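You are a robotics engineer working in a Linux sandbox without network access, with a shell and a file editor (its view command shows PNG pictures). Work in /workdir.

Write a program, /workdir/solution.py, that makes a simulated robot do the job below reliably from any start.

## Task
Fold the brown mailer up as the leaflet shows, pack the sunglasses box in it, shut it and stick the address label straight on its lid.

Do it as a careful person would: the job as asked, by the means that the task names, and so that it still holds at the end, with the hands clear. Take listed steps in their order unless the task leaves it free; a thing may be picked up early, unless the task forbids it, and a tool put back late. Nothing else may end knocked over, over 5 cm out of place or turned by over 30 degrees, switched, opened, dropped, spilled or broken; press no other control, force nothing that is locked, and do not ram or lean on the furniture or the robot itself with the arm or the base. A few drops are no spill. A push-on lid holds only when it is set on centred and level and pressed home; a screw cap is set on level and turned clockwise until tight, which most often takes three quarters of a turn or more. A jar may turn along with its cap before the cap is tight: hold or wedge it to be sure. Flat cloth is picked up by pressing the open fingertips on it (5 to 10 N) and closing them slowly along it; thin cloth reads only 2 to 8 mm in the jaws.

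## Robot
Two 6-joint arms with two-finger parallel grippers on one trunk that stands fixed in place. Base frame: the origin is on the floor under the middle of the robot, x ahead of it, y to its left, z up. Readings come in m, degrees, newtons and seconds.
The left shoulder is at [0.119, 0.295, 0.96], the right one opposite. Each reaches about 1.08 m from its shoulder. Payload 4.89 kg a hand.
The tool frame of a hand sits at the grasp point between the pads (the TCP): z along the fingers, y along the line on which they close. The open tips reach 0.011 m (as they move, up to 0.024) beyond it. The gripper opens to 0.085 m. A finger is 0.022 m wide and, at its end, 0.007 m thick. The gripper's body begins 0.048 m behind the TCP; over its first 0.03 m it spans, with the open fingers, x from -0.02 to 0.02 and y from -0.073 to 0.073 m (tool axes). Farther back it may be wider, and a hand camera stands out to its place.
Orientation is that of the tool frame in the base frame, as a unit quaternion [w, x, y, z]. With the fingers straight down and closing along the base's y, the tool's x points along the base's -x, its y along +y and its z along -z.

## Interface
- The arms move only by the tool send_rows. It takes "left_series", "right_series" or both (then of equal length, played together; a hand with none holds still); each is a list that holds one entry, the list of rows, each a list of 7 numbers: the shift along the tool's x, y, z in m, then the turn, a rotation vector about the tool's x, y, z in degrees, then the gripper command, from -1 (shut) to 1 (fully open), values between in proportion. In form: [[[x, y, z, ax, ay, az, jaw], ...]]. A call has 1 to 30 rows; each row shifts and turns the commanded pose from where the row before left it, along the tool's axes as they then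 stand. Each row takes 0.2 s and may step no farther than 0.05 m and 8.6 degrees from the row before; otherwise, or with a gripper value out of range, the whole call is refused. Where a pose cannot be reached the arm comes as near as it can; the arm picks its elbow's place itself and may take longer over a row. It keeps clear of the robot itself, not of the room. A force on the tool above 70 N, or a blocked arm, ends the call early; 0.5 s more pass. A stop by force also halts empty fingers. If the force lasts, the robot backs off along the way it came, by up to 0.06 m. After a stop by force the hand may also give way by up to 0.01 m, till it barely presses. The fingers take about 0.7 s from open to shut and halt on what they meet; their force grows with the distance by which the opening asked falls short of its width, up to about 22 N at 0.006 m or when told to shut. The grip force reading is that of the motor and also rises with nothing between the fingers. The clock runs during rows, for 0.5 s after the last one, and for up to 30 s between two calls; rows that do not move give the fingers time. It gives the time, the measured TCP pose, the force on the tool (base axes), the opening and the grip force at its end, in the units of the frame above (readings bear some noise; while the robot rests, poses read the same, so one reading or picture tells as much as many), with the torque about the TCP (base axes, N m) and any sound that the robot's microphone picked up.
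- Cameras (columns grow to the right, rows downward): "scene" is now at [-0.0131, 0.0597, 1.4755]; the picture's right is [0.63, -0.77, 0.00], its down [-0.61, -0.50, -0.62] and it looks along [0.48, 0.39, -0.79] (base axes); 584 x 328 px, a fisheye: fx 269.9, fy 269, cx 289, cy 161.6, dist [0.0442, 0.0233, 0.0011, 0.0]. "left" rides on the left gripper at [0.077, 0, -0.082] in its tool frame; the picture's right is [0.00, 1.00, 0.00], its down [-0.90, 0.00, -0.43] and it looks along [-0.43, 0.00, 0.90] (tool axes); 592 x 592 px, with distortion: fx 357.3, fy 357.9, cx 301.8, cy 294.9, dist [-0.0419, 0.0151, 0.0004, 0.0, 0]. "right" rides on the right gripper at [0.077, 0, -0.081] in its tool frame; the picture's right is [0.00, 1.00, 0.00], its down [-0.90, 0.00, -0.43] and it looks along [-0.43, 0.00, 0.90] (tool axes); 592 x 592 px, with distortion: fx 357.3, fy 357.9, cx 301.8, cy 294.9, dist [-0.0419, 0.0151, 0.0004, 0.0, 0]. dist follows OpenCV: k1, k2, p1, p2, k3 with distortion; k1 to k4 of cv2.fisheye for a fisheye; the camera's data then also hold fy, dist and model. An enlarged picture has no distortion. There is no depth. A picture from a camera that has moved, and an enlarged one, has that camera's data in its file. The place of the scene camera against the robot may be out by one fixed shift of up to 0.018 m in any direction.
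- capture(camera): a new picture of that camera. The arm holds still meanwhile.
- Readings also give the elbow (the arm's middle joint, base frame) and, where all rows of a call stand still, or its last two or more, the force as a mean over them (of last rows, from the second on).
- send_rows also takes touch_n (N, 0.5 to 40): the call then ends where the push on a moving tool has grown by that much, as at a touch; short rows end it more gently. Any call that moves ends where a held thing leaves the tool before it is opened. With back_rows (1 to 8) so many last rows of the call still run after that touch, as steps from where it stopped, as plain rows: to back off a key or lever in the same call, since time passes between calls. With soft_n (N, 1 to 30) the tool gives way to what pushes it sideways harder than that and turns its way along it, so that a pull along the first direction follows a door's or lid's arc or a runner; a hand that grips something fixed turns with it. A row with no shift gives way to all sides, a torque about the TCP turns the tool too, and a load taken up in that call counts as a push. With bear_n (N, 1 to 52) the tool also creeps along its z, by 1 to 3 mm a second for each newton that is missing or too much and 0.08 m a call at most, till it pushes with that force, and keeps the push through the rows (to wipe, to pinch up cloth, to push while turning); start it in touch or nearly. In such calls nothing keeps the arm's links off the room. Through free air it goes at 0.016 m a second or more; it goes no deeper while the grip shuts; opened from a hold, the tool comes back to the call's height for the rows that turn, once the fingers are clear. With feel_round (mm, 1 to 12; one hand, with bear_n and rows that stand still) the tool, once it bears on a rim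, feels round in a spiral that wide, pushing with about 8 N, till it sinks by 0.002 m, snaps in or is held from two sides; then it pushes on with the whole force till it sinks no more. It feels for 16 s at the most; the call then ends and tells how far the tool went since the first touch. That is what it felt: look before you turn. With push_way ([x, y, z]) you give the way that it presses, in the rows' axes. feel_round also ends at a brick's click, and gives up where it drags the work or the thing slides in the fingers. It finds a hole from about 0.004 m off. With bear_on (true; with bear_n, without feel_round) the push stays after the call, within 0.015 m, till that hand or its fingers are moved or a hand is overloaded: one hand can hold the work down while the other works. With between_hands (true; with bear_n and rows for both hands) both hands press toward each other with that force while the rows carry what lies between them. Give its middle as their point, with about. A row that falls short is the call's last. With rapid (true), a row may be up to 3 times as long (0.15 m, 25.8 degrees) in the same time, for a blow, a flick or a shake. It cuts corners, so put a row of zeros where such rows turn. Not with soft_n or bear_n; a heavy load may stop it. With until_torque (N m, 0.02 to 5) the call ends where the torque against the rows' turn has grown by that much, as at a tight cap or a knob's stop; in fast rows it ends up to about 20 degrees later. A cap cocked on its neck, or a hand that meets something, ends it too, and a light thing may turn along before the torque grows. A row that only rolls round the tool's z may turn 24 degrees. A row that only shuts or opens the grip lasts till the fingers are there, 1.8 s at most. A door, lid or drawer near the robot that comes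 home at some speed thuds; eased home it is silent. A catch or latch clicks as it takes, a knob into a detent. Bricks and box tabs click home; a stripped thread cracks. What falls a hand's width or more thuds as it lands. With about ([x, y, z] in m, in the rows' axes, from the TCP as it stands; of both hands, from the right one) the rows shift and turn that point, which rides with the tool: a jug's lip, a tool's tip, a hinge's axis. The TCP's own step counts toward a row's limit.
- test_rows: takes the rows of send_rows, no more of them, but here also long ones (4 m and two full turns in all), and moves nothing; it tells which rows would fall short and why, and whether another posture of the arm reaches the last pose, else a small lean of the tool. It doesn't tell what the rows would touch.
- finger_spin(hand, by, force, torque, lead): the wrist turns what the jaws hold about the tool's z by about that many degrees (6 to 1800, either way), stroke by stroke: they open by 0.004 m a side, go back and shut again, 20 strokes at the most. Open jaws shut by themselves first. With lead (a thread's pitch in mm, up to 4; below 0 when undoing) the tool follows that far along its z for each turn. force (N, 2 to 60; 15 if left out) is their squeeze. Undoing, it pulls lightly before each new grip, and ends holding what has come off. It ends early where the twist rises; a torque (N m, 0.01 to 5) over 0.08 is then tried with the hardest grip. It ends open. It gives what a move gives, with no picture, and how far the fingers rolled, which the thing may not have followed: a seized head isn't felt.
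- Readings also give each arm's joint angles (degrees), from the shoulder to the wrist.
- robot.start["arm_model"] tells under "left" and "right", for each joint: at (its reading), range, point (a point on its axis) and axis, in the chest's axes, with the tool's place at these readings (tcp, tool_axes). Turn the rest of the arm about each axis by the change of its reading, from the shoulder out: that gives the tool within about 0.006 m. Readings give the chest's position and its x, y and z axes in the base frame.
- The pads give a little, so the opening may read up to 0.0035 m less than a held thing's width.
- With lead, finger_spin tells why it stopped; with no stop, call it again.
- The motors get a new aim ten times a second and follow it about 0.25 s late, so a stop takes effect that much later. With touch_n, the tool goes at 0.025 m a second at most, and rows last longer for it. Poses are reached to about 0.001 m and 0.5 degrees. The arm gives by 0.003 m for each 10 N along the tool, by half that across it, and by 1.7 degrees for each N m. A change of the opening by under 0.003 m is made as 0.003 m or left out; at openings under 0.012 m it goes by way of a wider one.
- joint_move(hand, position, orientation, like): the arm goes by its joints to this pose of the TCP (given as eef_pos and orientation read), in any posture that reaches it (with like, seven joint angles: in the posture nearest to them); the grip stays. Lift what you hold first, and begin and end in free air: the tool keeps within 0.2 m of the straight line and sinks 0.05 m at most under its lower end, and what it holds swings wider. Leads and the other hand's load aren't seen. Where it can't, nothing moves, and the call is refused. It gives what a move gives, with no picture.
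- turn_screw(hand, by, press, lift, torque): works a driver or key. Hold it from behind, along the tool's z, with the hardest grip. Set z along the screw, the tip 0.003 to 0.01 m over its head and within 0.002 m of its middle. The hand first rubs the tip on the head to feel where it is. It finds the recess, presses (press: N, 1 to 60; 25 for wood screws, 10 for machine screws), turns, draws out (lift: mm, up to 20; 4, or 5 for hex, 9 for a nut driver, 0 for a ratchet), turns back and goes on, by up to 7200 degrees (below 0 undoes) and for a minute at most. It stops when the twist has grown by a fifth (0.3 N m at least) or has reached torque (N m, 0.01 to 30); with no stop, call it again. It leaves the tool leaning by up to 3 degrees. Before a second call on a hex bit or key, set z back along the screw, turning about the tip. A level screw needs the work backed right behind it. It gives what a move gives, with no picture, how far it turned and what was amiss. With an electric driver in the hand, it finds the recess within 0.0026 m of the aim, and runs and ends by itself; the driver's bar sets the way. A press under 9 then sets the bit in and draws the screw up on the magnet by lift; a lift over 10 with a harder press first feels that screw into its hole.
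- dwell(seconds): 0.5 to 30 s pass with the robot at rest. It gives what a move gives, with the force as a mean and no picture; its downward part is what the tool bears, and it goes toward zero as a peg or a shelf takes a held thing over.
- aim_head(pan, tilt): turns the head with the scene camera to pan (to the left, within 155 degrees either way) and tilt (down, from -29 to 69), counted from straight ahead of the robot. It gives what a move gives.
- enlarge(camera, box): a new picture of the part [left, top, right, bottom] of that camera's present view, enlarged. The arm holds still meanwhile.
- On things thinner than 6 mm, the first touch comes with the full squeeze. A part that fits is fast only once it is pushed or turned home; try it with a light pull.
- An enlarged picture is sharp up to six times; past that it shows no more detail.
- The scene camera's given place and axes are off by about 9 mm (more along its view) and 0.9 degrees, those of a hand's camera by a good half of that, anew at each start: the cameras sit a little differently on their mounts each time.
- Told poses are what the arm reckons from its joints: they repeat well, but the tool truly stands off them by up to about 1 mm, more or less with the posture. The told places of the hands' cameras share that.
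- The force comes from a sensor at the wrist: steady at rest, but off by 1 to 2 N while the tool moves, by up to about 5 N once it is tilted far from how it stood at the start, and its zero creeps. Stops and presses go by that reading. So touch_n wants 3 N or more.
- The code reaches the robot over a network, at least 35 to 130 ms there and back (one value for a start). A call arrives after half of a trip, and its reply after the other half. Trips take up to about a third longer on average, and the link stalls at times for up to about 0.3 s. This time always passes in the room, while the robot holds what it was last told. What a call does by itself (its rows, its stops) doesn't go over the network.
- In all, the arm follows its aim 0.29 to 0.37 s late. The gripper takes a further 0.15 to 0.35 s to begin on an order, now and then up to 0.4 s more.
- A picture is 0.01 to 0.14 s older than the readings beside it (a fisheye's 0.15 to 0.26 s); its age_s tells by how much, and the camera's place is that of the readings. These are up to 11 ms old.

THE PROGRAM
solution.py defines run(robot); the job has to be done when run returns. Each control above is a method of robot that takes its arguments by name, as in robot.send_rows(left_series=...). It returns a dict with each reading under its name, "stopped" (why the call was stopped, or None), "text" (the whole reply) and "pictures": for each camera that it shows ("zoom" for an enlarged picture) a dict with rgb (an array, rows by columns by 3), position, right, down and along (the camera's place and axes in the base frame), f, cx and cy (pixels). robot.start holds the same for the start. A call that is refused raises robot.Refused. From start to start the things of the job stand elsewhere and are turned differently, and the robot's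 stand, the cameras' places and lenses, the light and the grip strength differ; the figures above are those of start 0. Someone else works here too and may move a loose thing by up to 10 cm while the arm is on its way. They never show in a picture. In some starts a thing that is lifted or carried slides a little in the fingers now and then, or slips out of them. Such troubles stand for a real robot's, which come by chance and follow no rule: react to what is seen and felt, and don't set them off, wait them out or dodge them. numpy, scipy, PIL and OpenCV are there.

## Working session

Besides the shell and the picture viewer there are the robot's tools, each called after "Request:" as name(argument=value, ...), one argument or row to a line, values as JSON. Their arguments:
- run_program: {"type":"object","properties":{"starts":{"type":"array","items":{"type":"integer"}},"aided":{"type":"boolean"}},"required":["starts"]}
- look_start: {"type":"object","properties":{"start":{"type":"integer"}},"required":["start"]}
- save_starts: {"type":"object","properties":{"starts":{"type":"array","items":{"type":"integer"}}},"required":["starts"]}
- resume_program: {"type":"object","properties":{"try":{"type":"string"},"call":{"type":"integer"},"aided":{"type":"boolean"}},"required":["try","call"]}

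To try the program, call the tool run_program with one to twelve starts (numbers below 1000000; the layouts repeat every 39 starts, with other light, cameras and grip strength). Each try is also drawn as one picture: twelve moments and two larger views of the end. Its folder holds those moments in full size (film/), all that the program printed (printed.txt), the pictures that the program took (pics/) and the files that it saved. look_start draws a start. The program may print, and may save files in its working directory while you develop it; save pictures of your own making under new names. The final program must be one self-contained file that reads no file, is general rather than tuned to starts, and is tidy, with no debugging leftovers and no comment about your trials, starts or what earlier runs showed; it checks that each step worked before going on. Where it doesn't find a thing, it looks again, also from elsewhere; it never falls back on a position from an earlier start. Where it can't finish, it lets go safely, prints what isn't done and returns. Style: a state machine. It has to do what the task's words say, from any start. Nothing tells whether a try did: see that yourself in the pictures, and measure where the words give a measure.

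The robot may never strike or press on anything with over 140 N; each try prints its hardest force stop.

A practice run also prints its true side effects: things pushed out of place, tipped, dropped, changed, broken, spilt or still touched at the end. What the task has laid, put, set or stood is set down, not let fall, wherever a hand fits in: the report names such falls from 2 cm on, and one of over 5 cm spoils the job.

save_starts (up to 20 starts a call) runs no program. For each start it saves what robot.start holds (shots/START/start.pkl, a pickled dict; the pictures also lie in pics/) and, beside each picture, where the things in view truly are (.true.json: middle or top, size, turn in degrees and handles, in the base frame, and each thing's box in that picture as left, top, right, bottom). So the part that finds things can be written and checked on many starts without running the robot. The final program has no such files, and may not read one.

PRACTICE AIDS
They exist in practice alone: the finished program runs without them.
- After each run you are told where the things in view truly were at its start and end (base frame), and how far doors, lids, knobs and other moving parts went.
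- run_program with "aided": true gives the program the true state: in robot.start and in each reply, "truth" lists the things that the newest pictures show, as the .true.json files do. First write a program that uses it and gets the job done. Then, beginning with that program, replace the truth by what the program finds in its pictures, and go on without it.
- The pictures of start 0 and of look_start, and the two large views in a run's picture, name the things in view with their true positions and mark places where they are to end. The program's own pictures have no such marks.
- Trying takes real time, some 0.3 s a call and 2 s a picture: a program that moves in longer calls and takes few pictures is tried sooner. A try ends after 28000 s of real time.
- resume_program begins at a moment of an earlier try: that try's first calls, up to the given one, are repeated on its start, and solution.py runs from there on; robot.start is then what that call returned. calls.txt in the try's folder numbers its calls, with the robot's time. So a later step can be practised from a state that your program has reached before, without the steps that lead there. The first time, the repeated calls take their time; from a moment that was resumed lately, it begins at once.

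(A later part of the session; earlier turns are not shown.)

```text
truly, at the end (base frame, m): brown mailer middle [0.646, 0.433, 0.741], turned -89.0 degrees; sunglasses box middle [0.654, 0.434, 0.761], turned 91.0 degrees; brown mailer inside top [0.65, 0.433, 0.743], turned -89.0 degrees; address label middle [0.648, 0.418, 0.804], turned -89.0 degrees; brown mailer lid middle [0.646, 0.433, 0.802], turned to 91.5 degrees (shut 90.0, open 0.0); brown mailer right wall top middle [0.647, 0.338, 0.805], turned to 89.0 degrees (shut 90.0, open 0.0); brown mailer left wall top middle [0.644, 0.529, 0.804], turned to 92.8 degrees (shut 90.0, open 0.0); brown mailer front wall middle [0.586, 0.432, 0.773], turned to 89.4 degrees (shut 90.0, open 0.0); brown mailer tuck flap middle [0.589, 0.432, 0.772], turned to 88.1 degrees (shut 90.0, open 0.0); brown mailer right lid wing middle [0.648, 0.347, 0.779], turned to 91.0 degrees (shut 90.0, open 0.0); brown mailer right front ear middle [0.614, 0.338, 0.772], turned to 89.5 degrees (shut 90.0, open 0.0); brown mailer right inner wall middle [0.647, 0.342, 0.774], turned to 90.3 degrees (shut 90.0, open 0.0); brown mailer right outer wall middle [0.648, 0.335, 0.773], turned to 89.6 degrees (shut 90.0, open 0.0); brown mailer left lid wing middle [0.645, 0.52, 0.779], turned to 91.0 degrees (shut 90.0, open 0.0); brown mailer left front ear middle [0.611, 0.528, 0.772], turned to 89.5 degrees (shut 90.0, open 0.0); brown mailer back wall middle [0.704, 0.435, 0.773], turned to 90.8 degrees (shut 90.0, open 0.0)
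truly, parts that move: brown mailer left inner wall turns from 90 (shut) to 0 (open) degrees: 0 at the start, 0 to 109.3 on the way, 86.5 at the end; brown mailer left back ear turns from 90 (shut) to 0 (open) degrees: 0 at the start, -72.5 to 158.2 on the way, 89.5 at the end; brown mailer left wall top turns from 90 (shut) to 0 (open) degrees: 0 at the start, 0 to 98.8 on the way, 92.8 at the end; brown mailer left lid wing turns from 90 (shut) to 0 (open) degrees: 0 at the start, 0 to 155.3 on the way, 91 at the end; brown mailer left outer wall turns from 90 (shut) to 0 (open) degrees: -0 at the start, -0 to 90.4 on the way, 89.6 at the end; brown mailer back wall turns from 90 (shut) to 0 (open) degrees: -0 at the start, -0.7 to 160.5 on the way, 90.8 at the end; brown mailer lid turns from 90 (shut) to 0 (open) degrees: -0 at the start, -1.4 to 91.5 on the way, 91.5 at the end; brown mailer right back ear turns from 90 (shut) to 0 (open) degrees: 0 at the start, -72.5 to 155.6 on the way, 89.5 at the end
shut: the lid is not shut
The label lies 0.2 degrees from straight.
The mailer is folded, packed, shut and labelled.

start 46312: the program ran to its end; ended at 830 s after 461 calls; force stops 0; side effects: none; picture: runs/077_start46312/film.png
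truly, at the start (base frame, m): brown mailer middle [0.706, -0.21, 0.741], turned -29.0 degrees; sunglasses box middle [0.645, -0.444, 0.758], turned -108.0 degrees; brown mailer inside top [0.708, -0.207, 0.743], turned -29.0 degrees; address label middle [0.786, -0.477, 0.815], turned -79.0 degrees; brown mailer left inner wall middle [0.532, -0.113, 0.741], turned to 0.0 degrees (shut 90.0, open 0.0); brown mailer left wall top middle [0.562, -0.129, 0.741], turned to -0.0 degrees (shut 90.0, open 0.0); brown mailer left back ear middle [0.644, -0.073, 0.741], turned to 0.0 degrees (shut 90.0, open 0.0); brown mailer left outer wall middle [0.592, -0.146, 0.741], turned to -0.0 degrees (shut 90.0, open 0.0); brown mailer left lid wing middle [0.698, 0.001, 0.741], turned to 0.0 degrees (shut 90.0, open 0.0); brow pad middle [0.593, 0.143, 0.754], turned -90.0 degrees; brown mailer left front ear middle [0.556, -0.229, 0.741], turned to -0.0 degrees (shut 90.0, open 0.0); ear grip middle [0.663, 0.143, 0.764], turned -90.0 degrees; brown mailer back wall middle [0.75, -0.131, 0.741], turned to -0.0 degrees (shut 90.0, open 0.0); side shield middle [0.736, 0.143, 0.772], turned -90.0 degrees; brown mailer lid middle [0.794, -0.054, 0.741], turned to -0.0 degrees (shut 90.0, open 0.0); brown mailer front wall middle [0.662, -0.289, 0.741], turned to 0.0 degrees (shut 90.0, open 0.0)
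truly, at the end (base frame, m): brown mailer middle [0.655, -0.157, 0.741], turned -64.0 degrees; sunglasses box middle [0.662, -0.153, 0.761], turned -64.0 degrees; brown mailer inside top [0.658, -0.155, 0.743], turned -64.0 degrees; address label middle [0.661, -0.171, 0.804], turned -65.0 degrees; brown mailer lid middle [0.655, -0.157, 0.802], turned to 91.5 degrees (shut 90.0, open 0.0); brown mailer right wall top middle [0.696, -0.243, 0.804], turned to 92.9 degrees (shut 90.0, open 0.0); brown mailer left wall top middle [0.613, -0.071, 0.804], turned to 92.6 degrees (shut 90.0, open 0.0); brown mailer front wall middle [0.601, -0.183, 0.773], turned to 89.5 degrees (shut 90.0, open 0.0); brown mailer tuck flap middle [0.604, -0.182, 0.772], turned to 88.1 degrees (shut 90.0, open 0.0); brown mailer right lid wing middle [0.693, -0.234, 0.779], turned to 91.3 degrees (shut 90.0, open 0.0); brown mailer right front ear middle [0.667, -0.257, 0.772], turned to 89.5 degrees (shut 90.0, open 0.0); brown mailer right inner wall middle [0.695, -0.239, 0.773], turned to 86.5 degrees (shut 90.0, open 0.0); brown mailer right outer wall middle [0.698, -0.246, 0.773], turned to 89.6 degrees (shut 90.0, open 0.0); brown mailer left lid wing middle [0.618, -0.079, 0.779], turned to 92.0 degrees (shut 90.0, open 0.0); brown mailer left front ear middle [0.583, -0.086, 0.772], turned to 89.5 degrees (shut 90.0, open 0.0); brown mailer back wall middle [0.707, -0.131, 0.773], turned to 90.8 degrees (shut 90.0, open 0.0)
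truly, parts that move: brown mailer left inner wall turns from 90 (shut) to 0 (open) degrees: 0 at the start, 0 to 110.1 on the way, 86.7 at the end; brown mailer left wall top turns from 90 (shut) to 0 (open) degrees: -0 at the start, -0.3 to 94 on the way, 92.6 at the end; brown mailer left back ear turns from 90 (shut) to 0 (open) degrees: 0 at the start, -74.3 to 153.8 on the way, 89.5 at the end; brown mailer left outer wall turns from 90 (shut) to 0 (open) degrees: -0 at the start, -0 to 90.5 on the way, 89.6 at the end; brown mailer left lid wing turns from 90 (shut) to 0 (open) degrees: 0 at the start, 0 to 157.3 on the way, 92 at the end; brown mailer left front ear turns from 90 (shut) to 0 (open) degrees: -0 at the start, -1.7 to 160 on the way, 89.5 at the end; brown mailer back wall turns from 90 (shut) to 0 (open) degrees: -0 at the start, -0.6 to 161.1 on the way, 90.8 at the end; brown mailer lid turns from 90 (shut) to 0 (open) degrees: -0 at the start, -0.8 to 91.5 on the way, 91.5 at the end
The label lies 0.8 degrees from straight.
The mailer is folded, packed, shut and labelled.

start 50683: the program ran to its end; ended at 865 s after 484 calls; force stops 0; side effects: none; picture: runs/077_start50683/film.png
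truly, at the start (base frame, m): brown mailer middle [0.728, 0.382, 0.741], turned 55.0 degrees; sunglasses box middle [0.817, 0.091, 0.758], turned -127.0 degrees; brown mailer inside top [0.725, 0.384, 0.743], turned 55.0 degrees; address label middle [0.919, 0.263, 0.815], turned -45.0 degrees; ear grip middle [0.403, 0.605, 0.764], turned -45.0 degrees; brown mailer tuck flap middle [0.512, 0.535, 0.741], turned to -0.0 degrees (shut 90.0, open 0.0); brow pad middle [0.354, 0.556, 0.754], turned -45.0 degrees; side shield middle [0.455, 0.657, 0.772], turned -45.0 degrees; left sport temple middle [0.507, 0.717, 0.816], turned -45.0 degrees; brown mailer lid middle [0.582, 0.486, 0.741], turned to -0.0 degrees (shut 90.0, open 0.0); brown mailer left lid wing middle [0.518, 0.396, 0.741], turned to 0.0 degrees (shut 90.0, open 0.0); ear grip middle [0.342, 0.666, 0.764], turned -45.0 degrees; brow pad middle [0.293, 0.617, 0.754], turned -45.0 degrees; side shield middle [0.394, 0.718, 0.772], turned -45.0 degrees; right sport temple middle [0.454, 0.77, 0.816], turned -45.0 degrees; brown mailer right lid wing middle [0.645, 0.576, 0.741], turned to 0.0 degrees (shut 90.0, open 0.0)
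truly, at the end (base frame, m): brown mailer middle [0.614, 0.394, 0.741], turned -93.0 degrees; sunglasses box middle [0.626, 0.393, 0.761], turned -93.0 degrees; brown mailer inside top [0.618, 0.393, 0.743], turned -93.0 degrees; address label middle [0.617, 0.377, 0.804], turned -93.0 degrees; brown mailer lid middle [0.614, 0.394, 0.802], turned to 91.5 degrees (shut 90.0, open 0.0); brown mailer right wall top middle [0.608, 0.299, 0.804], turned to 91.4 degrees (shut 90.0, open 0.0); brown mailer left wall top middle [0.619, 0.489, 0.804], turned to 90.9 degrees (shut 90.0, open 0.0); brown mailer front wall middle [0.554, 0.397, 0.773], turned to 89.4 degrees (shut 90.0, open 0.0); brown mailer tuck flap middle [0.557, 0.397, 0.772], turned to 88.1 degrees (shut 90.0, open 0.0); brown mailer right lid wing middle [0.609, 0.307, 0.779], turned to 91.4 degrees (shut 90.0, open 0.0); brown mailer right front ear middle [0.575, 0.301, 0.772], turned to 89.5 degrees (shut 90.0, open 0.0); brown mailer right inner wall middle [0.608, 0.302, 0.773], turned to 87.9 degrees (shut 90.0, open 0.0); brown mailer right outer wall middle [0.608, 0.295, 0.773], turned to 89.6 degrees (shut 90.0, open 0.0); brown mailer left lid wing middle [0.62, 0.481, 0.779], turned to 89.9 degrees (shut 90.0, open 0.0); brown mailer left front ear middle [0.586, 0.491, 0.772], turned to 89.5 degrees (shut 90.0, open 0.0); brown mailer back wall middle [0.672, 0.39, 0.773], turned to 90.8 degrees (shut 90.0, open 0.0)
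truly, parts that move: brown mailer tuck flap turns from 90 (shut) to 0 (open) degrees: -0 at the start, -0 to 123 on the way, 88.1 at the end; brown mailer lid turns from 90 (shut) to 0 (open) degrees: -0 at the start, -1.4 to 91.5 on the way, 91.5 at the end; brown mailer left lid wing turns from 90 (shut) to 0 (open) degrees: 0 at the start, 0 to 155.9 on the way, 89.9 at the end; brown mailer right lid wing turns from 90 (shut) to 0 (open) degrees: 0 at the start, 0 to 155.6 on the way, 91.4 at the end; brown mailer back wall turns from 90 (shut) to 0 (open) degrees: -0 at the start, -0.7 to 160.7 on the way, 90.8 at the end; brown mailer left back ear turns from 90 (shut) to 0 (open) degrees: 0 at the start, -73 to 158.5 on the way, 89.5 at the end; brown mailer right back ear turns from 90 (shut) to 0 (open) degrees: 0 at the start, -73 to 156.8 on the way, 89.5 at the end; brown mailer left outer wall turns from 90 (shut) to 0 (open) degrees: -0 at the start, -0 to 90.4 on the way, 89.6 at the end
fetch_box: the left hand did not land where it should
The label lies 0.4 degrees from straight.
The mailer is folded, packed, shut and labelled.

start 55017: the program ran to its end; ended at 200 s after 148 calls; force stops 0; side effects: po mailer on the floor; picture: runs/077_start55017/film.png
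truly, at the start (base frame, m): brown mailer middle [0.634, 0.308, 0.741], turned -26.0 degrees; sunglasses box middle [0.79, 0.082, 0.758], turned -60.0 degrees; brown mailer inside top [0.635, 0.312, 0.743], turned -26.0 degrees; address label middle [0.907, 0.358, 0.815], turned -13.0 degrees; brown mailer left wall top middle [0.486, 0.381, 0.741], turned to 0.0 degrees (shut 90.0, open 0.0); brown mailer left inner wall middle [0.455, 0.396, 0.741], turned to 0.0 degrees (shut 90.0, open 0.0); brown mailer left outer wall middle [0.517, 0.366, 0.741], turned to -0.0 degrees (shut 90.0, open 0.0); brown mailer right front ear middle [0.703, 0.174, 0.741], turned to -0.0 degrees (shut 90.0, open 0.0); brown mailer left back ear middle [0.565, 0.442, 0.741], turned to 0.0 degrees (shut 90.0, open 0.0); brown mailer front wall middle [0.593, 0.227, 0.741], turned to 0.0 degrees (shut 90.0, open 0.0); brown mailer left front ear middle [0.485, 0.282, 0.741], turned to -0.0 degrees (shut 90.0, open 0.0); brown mailer left lid wing middle [0.615, 0.518, 0.741], turned to 0.0 degrees (shut 90.0, open 0.0); brown mailer back wall middle [0.674, 0.389, 0.741], turned to -0.0 degrees (shut 90.0, open 0.0); brow pad middle [0.354, 0.556, 0.754], turned -45.0 degrees; ear grip middle [0.403, 0.605, 0.764], turned -45.0 degrees; side shield middle [0.455, 0.657, 0.772], turned -45.0 degrees
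truly, at the end (base frame, m): brown mailer middle [0.161, -0.246, 0.038], turned -138.0 degrees; sunglasses box middle [0.79, 0.082, 0.758], turned -60.0 degrees; brown mailer inside top [0.164, -0.249, 0.039], turned -138.0 degrees; address label middle [0.907, 0.358, 0.815], turned -13.0 degrees
truly, parts that move: brown mailer left wall top turns from 90 (shut) to 0 (open) degrees: 0 at the start, 0 to 0 on the way, 0 at the end; brown mailer left inner wall turns from 90 (shut) to 0 (open) degrees: 0 at the start, 0 to 0 on the way, 0 at the end; brown mailer left outer wall turns from 90 (shut) to 0 (open) degrees: -0 at the start, -0 to -0 on the way, 0 at the end; brown mailer right front ear turns from 90 (shut) to 0 (open) degrees: -0 at the start, -0 to -0 on the way, 0 at the end; brown mailer left back ear turns from 90 (shut) to 0 (open) degrees: 0 at the start, 0 to 0 on the way, 0 at the end; brown mailer front wall turns from 90 (shut) to 0 (open) degrees: 0 at the start, 0 to 0 on the way, 0 at the end; brown mailer left front ear turns from 90 (shut) to 0 (open) degrees: -0 at the start, -0 to -0 on the way, 0 at the end; brown mailer left lid wing turns from 90 (shut) to 0 (open) degrees: 0 at the start, 0 to 0 on the way, 0 at the end
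align: the mailer is not to be seen
the mailer is not to be seen; looking again
the mailer is not to be seen; looking again
the mailer is not to be seen; looking again
recover: looking from other sides did not help
the mailer is not to be seen; looking again
the mailer is not to be seen; looking again
the mailer is not to be seen; looking again
recover: looking from other sides did not help
the mailer is not to be seen; looking again
the mailer is not to be seen; looking again
the mailer is not to be seen; looking again
recover: looking from other sides did not help
the mailer is not to be seen; looking again
the mailer is not to be seen; looking again
the mailer is not to be seen; looking again
recover: looking from other sides did not help
the mailer is not to be seen; looking again
the mailer is not to be seen; looking again
the mailer is not to be seen; looking again
recover: looking from other sides did not help
the mailer is not to be seen; looking again
the mailer is not to be seen; looking again
the mailer is not to be seen; looking again
recover: looking from other sides did not help
the mailer is not to be seen; looking again
the mailer is not to be seen; looking again
the mailer is not to be seen; looking again
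recover: looking from other sides did not help
the mailer is not to be seen; looking again
the mailer is not to be seen; looking again
the mailer is not to be seen; looking again
recover: looking from other sides did not help
Not done: folding the mailer, packing the sunglasses box, shutting the mailer, sticking the label on

start 61105: the program ran to its end; ended at 838 s after 517 calls; force stops 0; side effects: po label is still touched; picture: runs/077_start61105/film.png
truly, at the start (base frame, m): brown mailer middle [0.618, -0.133, 0.741], turned -80.0 degrees; sunglasses box middle [0.541, -0.483, 0.758], turned -125.0 degrees; brown mailer inside top [0.622, -0.132, 0.743], turned -80.0 degrees; address label middle [0.751, -0.465, 0.815], turned -97.0 degrees; brown mailer left front ear middle [0.509, -0.029, 0.741], turned to -0.0 degrees (shut 90.0, open 0.0); brown mailer left outer wall middle [0.595, -0.005, 0.741], turned to -0.0 degrees (shut 90.0, open 0.0); brown mailer left wall top middle [0.589, 0.03, 0.741], turned to 0.0 degrees (shut 90.0, open 0.0); brown mailer front wall middle [0.529, -0.148, 0.741], turned to 0.0 degrees (shut 90.0, open 0.0); brown mailer left inner wall middle [0.584, 0.063, 0.741], turned to 0.0 degrees (shut 90.0, open 0.0); brown mailer left back ear middle [0.685, 0.002, 0.741], turned to 0.0 degrees (shut 90.0, open 0.0); ear grip middle [0.613, 0.143, 0.764], turned -90.0 degrees; brown mailer back wall middle [0.707, -0.117, 0.741], turned to -0.0 degrees (shut 90.0, open 0.0); brow pad middle [0.543, 0.143, 0.754], turned -90.0 degrees; side shield middle [0.687, 0.143, 0.772], turned -90.0 degrees; brown mailer right front ear middle [0.551, -0.267, 0.741], turned to -0.0 degrees (shut 90.0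, open 0.0); left sport temple middle [0.766, 0.149, 0.816], turned -90.0 degrees
truly, at the end (base frame, m): brown mailer middle [0.61, -0.157, 0.741], turned -64.0 degrees; brown mailer inside top [0.613, -0.155, 0.743], turned -64.0 degrees; address label middle [0.732, -0.224, 1.109], turned 106.0 degrees; brown mailer right wall top middle [0.652, -0.242, 0.805], turned to 89.6 degrees (shut 90.0, open 0.0); brown mailer lid middle [0.61, -0.157, 0.802], turned to 91.3 degrees (shut 90.0, open 0.0); brown mailer right lid wing middle [0.648, -0.234, 0.779], turned to 92.1 degrees (shut 90.0, open 0.0); brown mailer right outer wall middle [0.653, -0.245, 0.773], turned to 89.6 degrees (shut 90.0, open 0.0); brown mailer right inner wall middle [0.65, -0.239, 0.774], turned to 89.8 degrees (shut 90.0, open 0.0); brown mailer right back ear middle [0.681, -0.228, 0.771], turned to 89.5 degrees (shut 90.0, open 0.0); brown mailer right front ear middle [0.622, -0.257, 0.772], turned to 89.5 degrees (shut 90.0, open 0.0); brown mailer back wall middle [0.662, -0.131, 0.773], turned to 91.0 degrees (shut 90.0, open 0.0); brown mailer front wall middle [0.556, -0.183, 0.773], turned to 89.4 degrees (shut 90.0, open 0.0); brown mailer tuck flap middle [0.559, -0.182, 0.772], turned to 88.3 degrees (shut 90.0, open 0.0); brown mailer left wall top middle [0.568, -0.071, 0.805], turned to 89.3 degrees (shut 90.0, open 0.0); brown mailer left lid wing middle [0.572, -0.079, 0.779], turned to 92.1 degrees (shut 90.0, open 0.0); brown mailer left inner wall middle [0.569, -0.075, 0.774], turned to 90.0 degrees (shut 90.0, open 0.0)
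truly, parts that move: brown mailer left front ear turns from 90 (shut) to 0 (open) degrees: -0 at the start, -1.2 to 158.8 on the way, 89.5 at the end; brown mailer left outer wall turns from 90 (shut) to 0 (open) degrees: -0 at the start, -0 to 90.4 on the way, 89.6 at the end; brown mailer left wall top turns from 90 (shut) to 0 (open) degrees: 0 at the start, -0.3 to 89.5 on the way, 89.3 at the end; brown mailer front wall turns from 90 (shut) to 0 (open) degrees: 0 at the start, -1.2 to 134.8 on the way, 89.4 at the end; brown mailer left inner wall turns from 90 (shut) to 0 (open) degrees: 0 at the start, 0 to 103.7 on the way, 90 at the end; brown mailer left back ear turns from 90 (shut) to 0 (open) degrees: 0 at the start, -72.6 to 153.6 on the way, 89.5 at the end; brown mailer back wall turns from 90 (shut) to 0 (open) degrees: -0 at the start, -0.6 to 160.5 on the way, 91 at the end; brown mailer right front ear turns from 90 (shut) to 0 (open) degrees: -0 at the start, -1.2 to 159.4 on the way, 89.5 at the end
stick_label: the label is not where it should be
the label is not to be seen; looking again
the label is not to be seen; looking again
the label is not to be seen; looking again
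recover: looking from other sides did not help
the label is not to be seen; looking again
the label is not to be seen; looking again
the label is not to be seen; looking again
recover: looking from other sides did not help
the label is not to be seen; looking again
the label is not to be seen; looking again
the label is not to be seen; looking again
recover: looking from other sides did not help
the label is not to be seen; looking again
the label is not to be seen; looking again
the label is not to be seen; looking again
recover: looking from other sides did not help
the label is not to be seen; looking again
the label is not to be seen; looking again
the label is not to be seen; looking again
recover: looking from other sides did not help
the label is not to be seen; looking again
the label is not to be seen; looking again
the label is not to be seen; looking again
recover: looking from other sides did not help
the label is not to be seen; looking again
the label is not to be seen; looking again
the label is not to be seen; looking again
recover: looking from other sides did not help
the label is not to be seen; looking again
the label is not to be seen; looking again
the label is not to be seen; looking again
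recover: looking from other sides did not help
Not done: sticking the label on

start 67619: the program ran to its end; ended at 745 s after 408 calls; force stops 0; side effects: none; picture: runs/077_start67619/film.png
truly, at the start (base frame, m): brown mailer middle [0.633, 0.438, 0.741], turned -53.0 degrees; sunglasses box middle [0.829, 0.146, 0.758], turned -15.0 degrees; brown mailer inside top [0.636, 0.44, 0.743], turned -53.0 degrees; address label middle [0.979, 0.295, 0.815], turned -27.0 degrees; brown mailer left front ear middle [0.489, 0.481, 0.741], turned to -0.0 degrees (shut 90.0, open 0.0); brown mailer front wall middle [0.561, 0.383, 0.741], turned to 0.0 degrees (shut 90.0, open 0.0); brown mailer left outer wall middle [0.555, 0.541, 0.741], turned to -0.0 degrees (shut 90.0, open 0.0); brow pad middle [0.389, 0.591, 0.754], turned -45.0 degrees; brown mailer left wall top middle [0.534, 0.569, 0.741], turned to 0.0 degrees (shut 90.0, open 0.0); brown mailer left inner wall middle [0.513, 0.597, 0.741], turned to 0.0 degrees (shut 90.0, open 0.0); ear grip middle [0.438, 0.641, 0.764], turned -45.0 degrees; side shield middle [0.49, 0.693, 0.772], turned -45.0 degrees; brown mailer left back ear middle [0.631, 0.588, 0.741], turned to 0.0 degrees (shut 90.0, open 0.0); brow pad middle [0.328, 0.652, 0.754], turned -45.0 degrees; brown mailer right front ear middle [0.635, 0.287, 0.741], turned to -0.0 degrees (shut 90.0, open 0.0); ear grip middle [0.378, 0.701, 0.764], turned -45.0 degrees
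truly, at the end (base frame, m): brown mailer middle [0.645, 0.43, 0.741], turned -90.0 degrees; sunglasses box middle [0.652, 0.429, 0.761], turned 90.0 degrees; brown mailer inside top [0.649, 0.43, 0.743], turned -90.0 degrees; address label middle [0.648, 0.415, 0.804], turned -90.0 degrees; brown mailer lid middle [0.646, 0.43, 0.802], turned to 91.5 degrees (shut 90.0, open 0.0); brown mailer right wall top middle [0.645, 0.335, 0.804], turned to 90.7 degrees (shut 90.0, open 0.0); brown mailer left wall top middle [0.646, 0.525, 0.805], turned to 89.0 degrees (shut 90.0, open 0.0); brown mailer front wall middle [0.586, 0.43, 0.773], turned to 89.4 degrees (shut 90.0, open 0.0); brown mailer tuck flap middle [0.589, 0.43, 0.772], turned to 88.1 degrees (shut 90.0, open 0.0); brown mailer right lid wing middle [0.646, 0.343, 0.779], turned to 91.3 degrees (shut 90.0, open 0.0); brown mailer right front ear middle [0.612, 0.335, 0.772], turned to 89.5 degrees (shut 90.0, open 0.0); brown mailer right inner wall middle [0.645, 0.338, 0.773], turned to 88.7 degrees (shut 90.0, open 0.0); brown mailer right outer wall middle [0.645, 0.331, 0.773], turned to 89.6 degrees (shut 90.0, open 0.0); brown mailer left lid wing middle [0.647, 0.517, 0.779], turned to 90.1 degrees (shut 90.0, open 0.0); brown mailer left front ear middle [0.613, 0.525, 0.772], turned to 89.5 degrees (shut 90.0, open 0.0); brown mailer back wall middle [0.704, 0.43, 0.773], turned to 90.8 degrees (shut 90.0, open 0.0)
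truly, parts that move: brown mailer left front ear turns from 90 (shut) to 0 (open) degrees: -0 at the start, -1.8 to 158.5 on the way, 89.5 at the end; brown mailer front wall turns from 90 (shut) to 0 (open) degrees: 0 at the start, -0.9 to 135.3 on the way, 89.4 at the end; brown mailer left outer wall turns from 90 (shut) to 0 (open) degrees: -0 at the start, -0 to 90.4 on the way, 89.6 at the end; brown mailer left wall top turns from 90 (shut) to 0 (open) degrees: 0 at the start, 0 to 98.6 on the way, 89 at the end; brown mailer left inner wall turns from 90 (shut) to 0 (open) degrees: 0 at the start, 0 to 110 on the way, 90.4 at the end; brown mailer left back ear turns from 90 (shut) to 0 (open) degrees: 0 at the start, -72.6 to 160.9 on the way, 89.5 at the end; brown mailer right front ear turns from 90 (shut) to 0 (open) degrees: -0 at the start, -1.8 to 162 on the way, 89.5 at the end; brown mailer back wall turns from 90 (shut) to 0 (open) degrees: -0 at the start, -0.6 to 160.6 on the way, 90.8 at the end
The label lies 0.3 degrees from straight.
The mailer is folded, packed, shut and labelled.

start 73745: the program ran to its end; ended at 813 s after 422 calls; force stops 0; side effects: none; picture: runs/077_start73745/film.png
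truly, at the start (base frame, m): brown mailer middle [0.616, 0.289, 0.741], turned -51.0 degrees; sunglasses box middle [0.884, 0.054, 0.758], turned 41.0 degrees; brown mailer inside top [0.619, 0.292, 0.743], turned -51.0 degrees; address label middle [0.988, 0.234, 0.815], turned -28.0 degrees; ear grip middle [0.474, 0.535, 0.764], turned -45.0 degrees; brown mailer right front ear middle [0.622, 0.139, 0.741], turned to -0.0 degrees (shut 90.0, open 0.0); brow pad middle [0.424, 0.485, 0.754], turned -45.0 degrees; brown mailer left wall top middle [0.513, 0.418, 0.741], turned to 0.0 degrees (shut 90.0, open 0.0); brown mailer left inner wall middle [0.492, 0.445, 0.741], turned to 0.0 degrees (shut 90.0, open 0.0); brown mailer left outer wall middle [0.535, 0.391, 0.741], turned to -0.0 degrees (shut 90.0, open 0.0); brown mailer left front ear middle [0.471, 0.328, 0.741], turned to -0.0 degrees (shut 90.0, open 0.0); side shield middle [0.526, 0.587, 0.772], turned -45.0 degrees; brown mailer left back ear middle [0.61, 0.439, 0.741], turned to 0.0 degrees (shut 90.0, open 0.0); left sport temple middle [0.578, 0.647, 0.816], turned -45.0 degrees; ear grip middle [0.413, 0.595, 0.764], turned -45.0 degrees; brow pad middle [0.363, 0.546, 0.754], turned -45.0 degrees
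truly, at the end (base frame, m): brown mailer middle [0.683, 0.323, 0.741], turned -100.0 degrees; sunglasses box middle [0.69, 0.32, 0.761], turned 80.0 degrees; brown mailer inside top [0.687, 0.322, 0.743], turned -100.0 degrees; address label middle [0.683, 0.31, 0.804], turned -100.0 degrees; brown mailer lid middle [0.684, 0.323, 0.802], turned to 91.5 degrees (shut 90.0, open 0.0); brown mailer right wall top middle [0.667, 0.229, 0.805], turned to 89.4 degrees (shut 90.0, open 0.0); brown mailer left wall top middle [0.699, 0.417, 0.805], turned to 89.8 degrees (shut 90.0, open 0.0); brown mailer front wall middle [0.625, 0.333, 0.773], turned to 89.4 degrees (shut 90.0, open 0.0); brown mailer tuck flap middle [0.628, 0.333, 0.772], turned to 88.1 degrees (shut 90.0, open 0.0); brown mailer right lid wing middle [0.669, 0.238, 0.779], turned to 91.2 degrees (shut 90.0, open 0.0); brown mailer right front ear middle [0.634, 0.235, 0.772], turned to 89.5 degrees (shut 90.0, open 0.0); brown mailer right inner wall middle [0.668, 0.233, 0.774], turned to 90.0 degrees (shut 90.0, open 0.0); brown mailer left lid wing middle [0.699, 0.408, 0.779], turned to 90.9 degrees (shut 90.0, open 0.0); brown mailer right outer wall middle [0.666, 0.226, 0.773], turned to 89.6 degrees (shut 90.0, open 0.0); brown mailer left front ear middle [0.667, 0.422, 0.772], turned to 89.5 degrees (shut 90.0, open 0.0); brown mailer back wall middle [0.741, 0.313, 0.773], turned to 90.8 degrees (shut 90.0, open 0.0)
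truly, parts that move: brown mailer right front ear turns from 90 (shut) to 0 (open) degrees: -0 at the start, -1.2 to 159.4 on the way, 89.5 at the end; brown mailer left wall top turns from 90 (shut) to 0 (open) degrees: 0 at the start, 0 to 99 on the way, 89.8 at the end; brown mailer left inner wall turns from 90 (shut) to 0 (open) degrees: 0 at the start, 0 to 110 on the way, 89.5 at the end; brown mailer left outer wall turns from 90 (shut) to 0 (open) degrees: -0 at the start, -0 to 90.4 on the way, 89.6 at the end; brown mailer left front ear turns from 90 (shut) to 0 (open) degrees: -0 at the start, -1.2 to 159.9 on the way, 89.5 at the end; brown mailer left back ear turns from 90 (shut) to 0 (open) degrees: 0 at the start, -73.2 to 158.4 on the way, 89.5 at the end; brown mailer back wall turns from 90 (shut) to 0 (open) degrees: -0 at the start, -0.6 to 160.8 on the way, 90.8 at the end; brown mailer front wall turns from 90 (shut) to 0 (open) degrees: -0 at the start, -1.1 to 134.6 on the way, 89.4 at the end
The label lies 0.1 degrees from straight.
The mailer is folded, packed, shut and labelled.
```

```bash
cd /workdir
md5sum solution.py; cat dev/mont.py; ls runs/077_start55017/pics | head -100 | tr '\n' ' '; sed -n 20,60p runs/077_start55017/calls.txt | tr '\n' ';'
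```

```text
695c5f22a9d53472b0bcef549f8aee51  solution.py
"""python dev/mont.py RUN n n ... : montage of pics/NNN_zoom.png -> /tmp/m.png"""
import sys,cv2,numpy as np
o=dict(x.split('=') for x in sys.argv[2:] if '=' in x); S=int(o.get('size',400)); C=int(o.get('cols',3))
t=[]
for n in [x for x in sys.argv[2:] if '=' not in x]:
    im=cv2.imread(f'/workdir/runs/{sys.argv[1]}/pics/{int(n):03d}_zoom.png'); k=S/max(im.shape[:2]); im=cv2.resize(im,None,fx=k,fy=k,interpolation=cv2.INTER_AREA)
    c=np.zeros((S,S,3),np.uint8); c[:im.shape[0],:im.shape[1]]=im[:S,:S]; cv2.putText(c,n,(4,16),0,.6,(0,255,255),2); t.append(c)
while len(t)%C: t.append(t[0]*0)
cv2.imwrite('/tmp/m.png',np.vstack([np.hstack(t[i:i+C]) for i in range(0,len(t),C)]))
000_left.json 000_left.png 000_right.json 000_right.png 000_scene.json 000_scene.png 002_scene.json 002_scene.png 004_scene.json 004_scene.png 008_zoom.json 008_zoom.png 009_zoom.json 009_zoom.png 011_zoom.json 011_zoom.png 012_zoom.json 012_zoom.png 015_zoom.json 015_zoom.png 016_zoom.json 016_zoom.png 017_zoom.json 017_zoom.png 019_zoom.json 019_zoom.png 020_zoom.json 020_zoom.png 021_zoom.json 021_zoom.png 025_zoom.json 025_zoom.png 026_zoom.json 026_zoom.png 027_zoom.json 027_zoom.png 035_zoom.json 035_zoom.png 036_zoom.json 036_zoom.png 037_zoom.json 037_zoom.png 040_zoom.json 040_zoom.png 041_zoom.json 041_zoom.png 042_zoom.json 042_zoom.png 047_zoom.json 047_zoom.png 048_zoom.json 048_zoom.png 049_zoom.json 049_zoom.png 056_zoom.json 056_zoom.png 057_zoom.json 057_zoom.png 058_zoom.json 058_zoom.png 060_zoom.json 060_zoom.png 061_zoom.json 061_zoom.png 062_zoom.json 062_zoom.png 065_zoom.json 065_zoom.png 066_zoom.json 066_zoom.png 067_zoom.json 067_zoom.png 071_zoom.json 071_zoom.png 072_zoom.json 072_zoom.png 073_zoom.json 073_zoom.png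 075_zoom.json 075_zoom.png 076_zoom.json 076_zoom.png 077_zoom.json 077_zoom.png 081_zoom.json 081_zoom.png 082_zoom.json 082_zoom.png 083_zoom.json 083_zoom.png 087_zoom.json 087_zoom.png 088_zoom.json 088_zoom.png 089_zoom.json 089_zoom.png 091_zoom.json 091_zoom.png 092_zoom.json 092_zoom.png 20 29.8 s send_rows;21 33.2 s send_rows;22 33.3 s enlarge;23 33.4 s enlarge;24 33.5 s enlarge;25 35.5 s send_rows;26 37.9 s send_rows;27 40.3 s send_rows;28 44.9 s send_rows;29 46.9 s send_rows;30 47.0 s enlarge;31 47.1 s enlarge;32 47.2 s enlarge;33 50.1 s send_rows;34 50.2 s enlarge;35 50.3 s enlarge;36 50.4 s enlarge;37 52.4 s send_rows;38 57.5 s send_rows;39 59.7 s send_rows;40 59.8 s enlarge;41 59.9 s enlarge;42 60.0 s enlarge;43 62.5 s send_rows;44 64.1 s send_rows;45 65.7 s send_rows;46 68.7 s send_rows;47 68.8 s enlarge;48 68.9 s enlarge;49 69.0 s enlarge;50 73.2 s send_rows;51 73.3 s enlarge;52 73.5 s enlarge;53 73.6 s enlarge;54 80.0 s send_rows;55 80.1 s enlarge;56 80.2 s enlarge;57 80.3 s enlarge;58 82.5 s send_rows;59 85.8 s send_rows;60 85.9 s enlarge;
```

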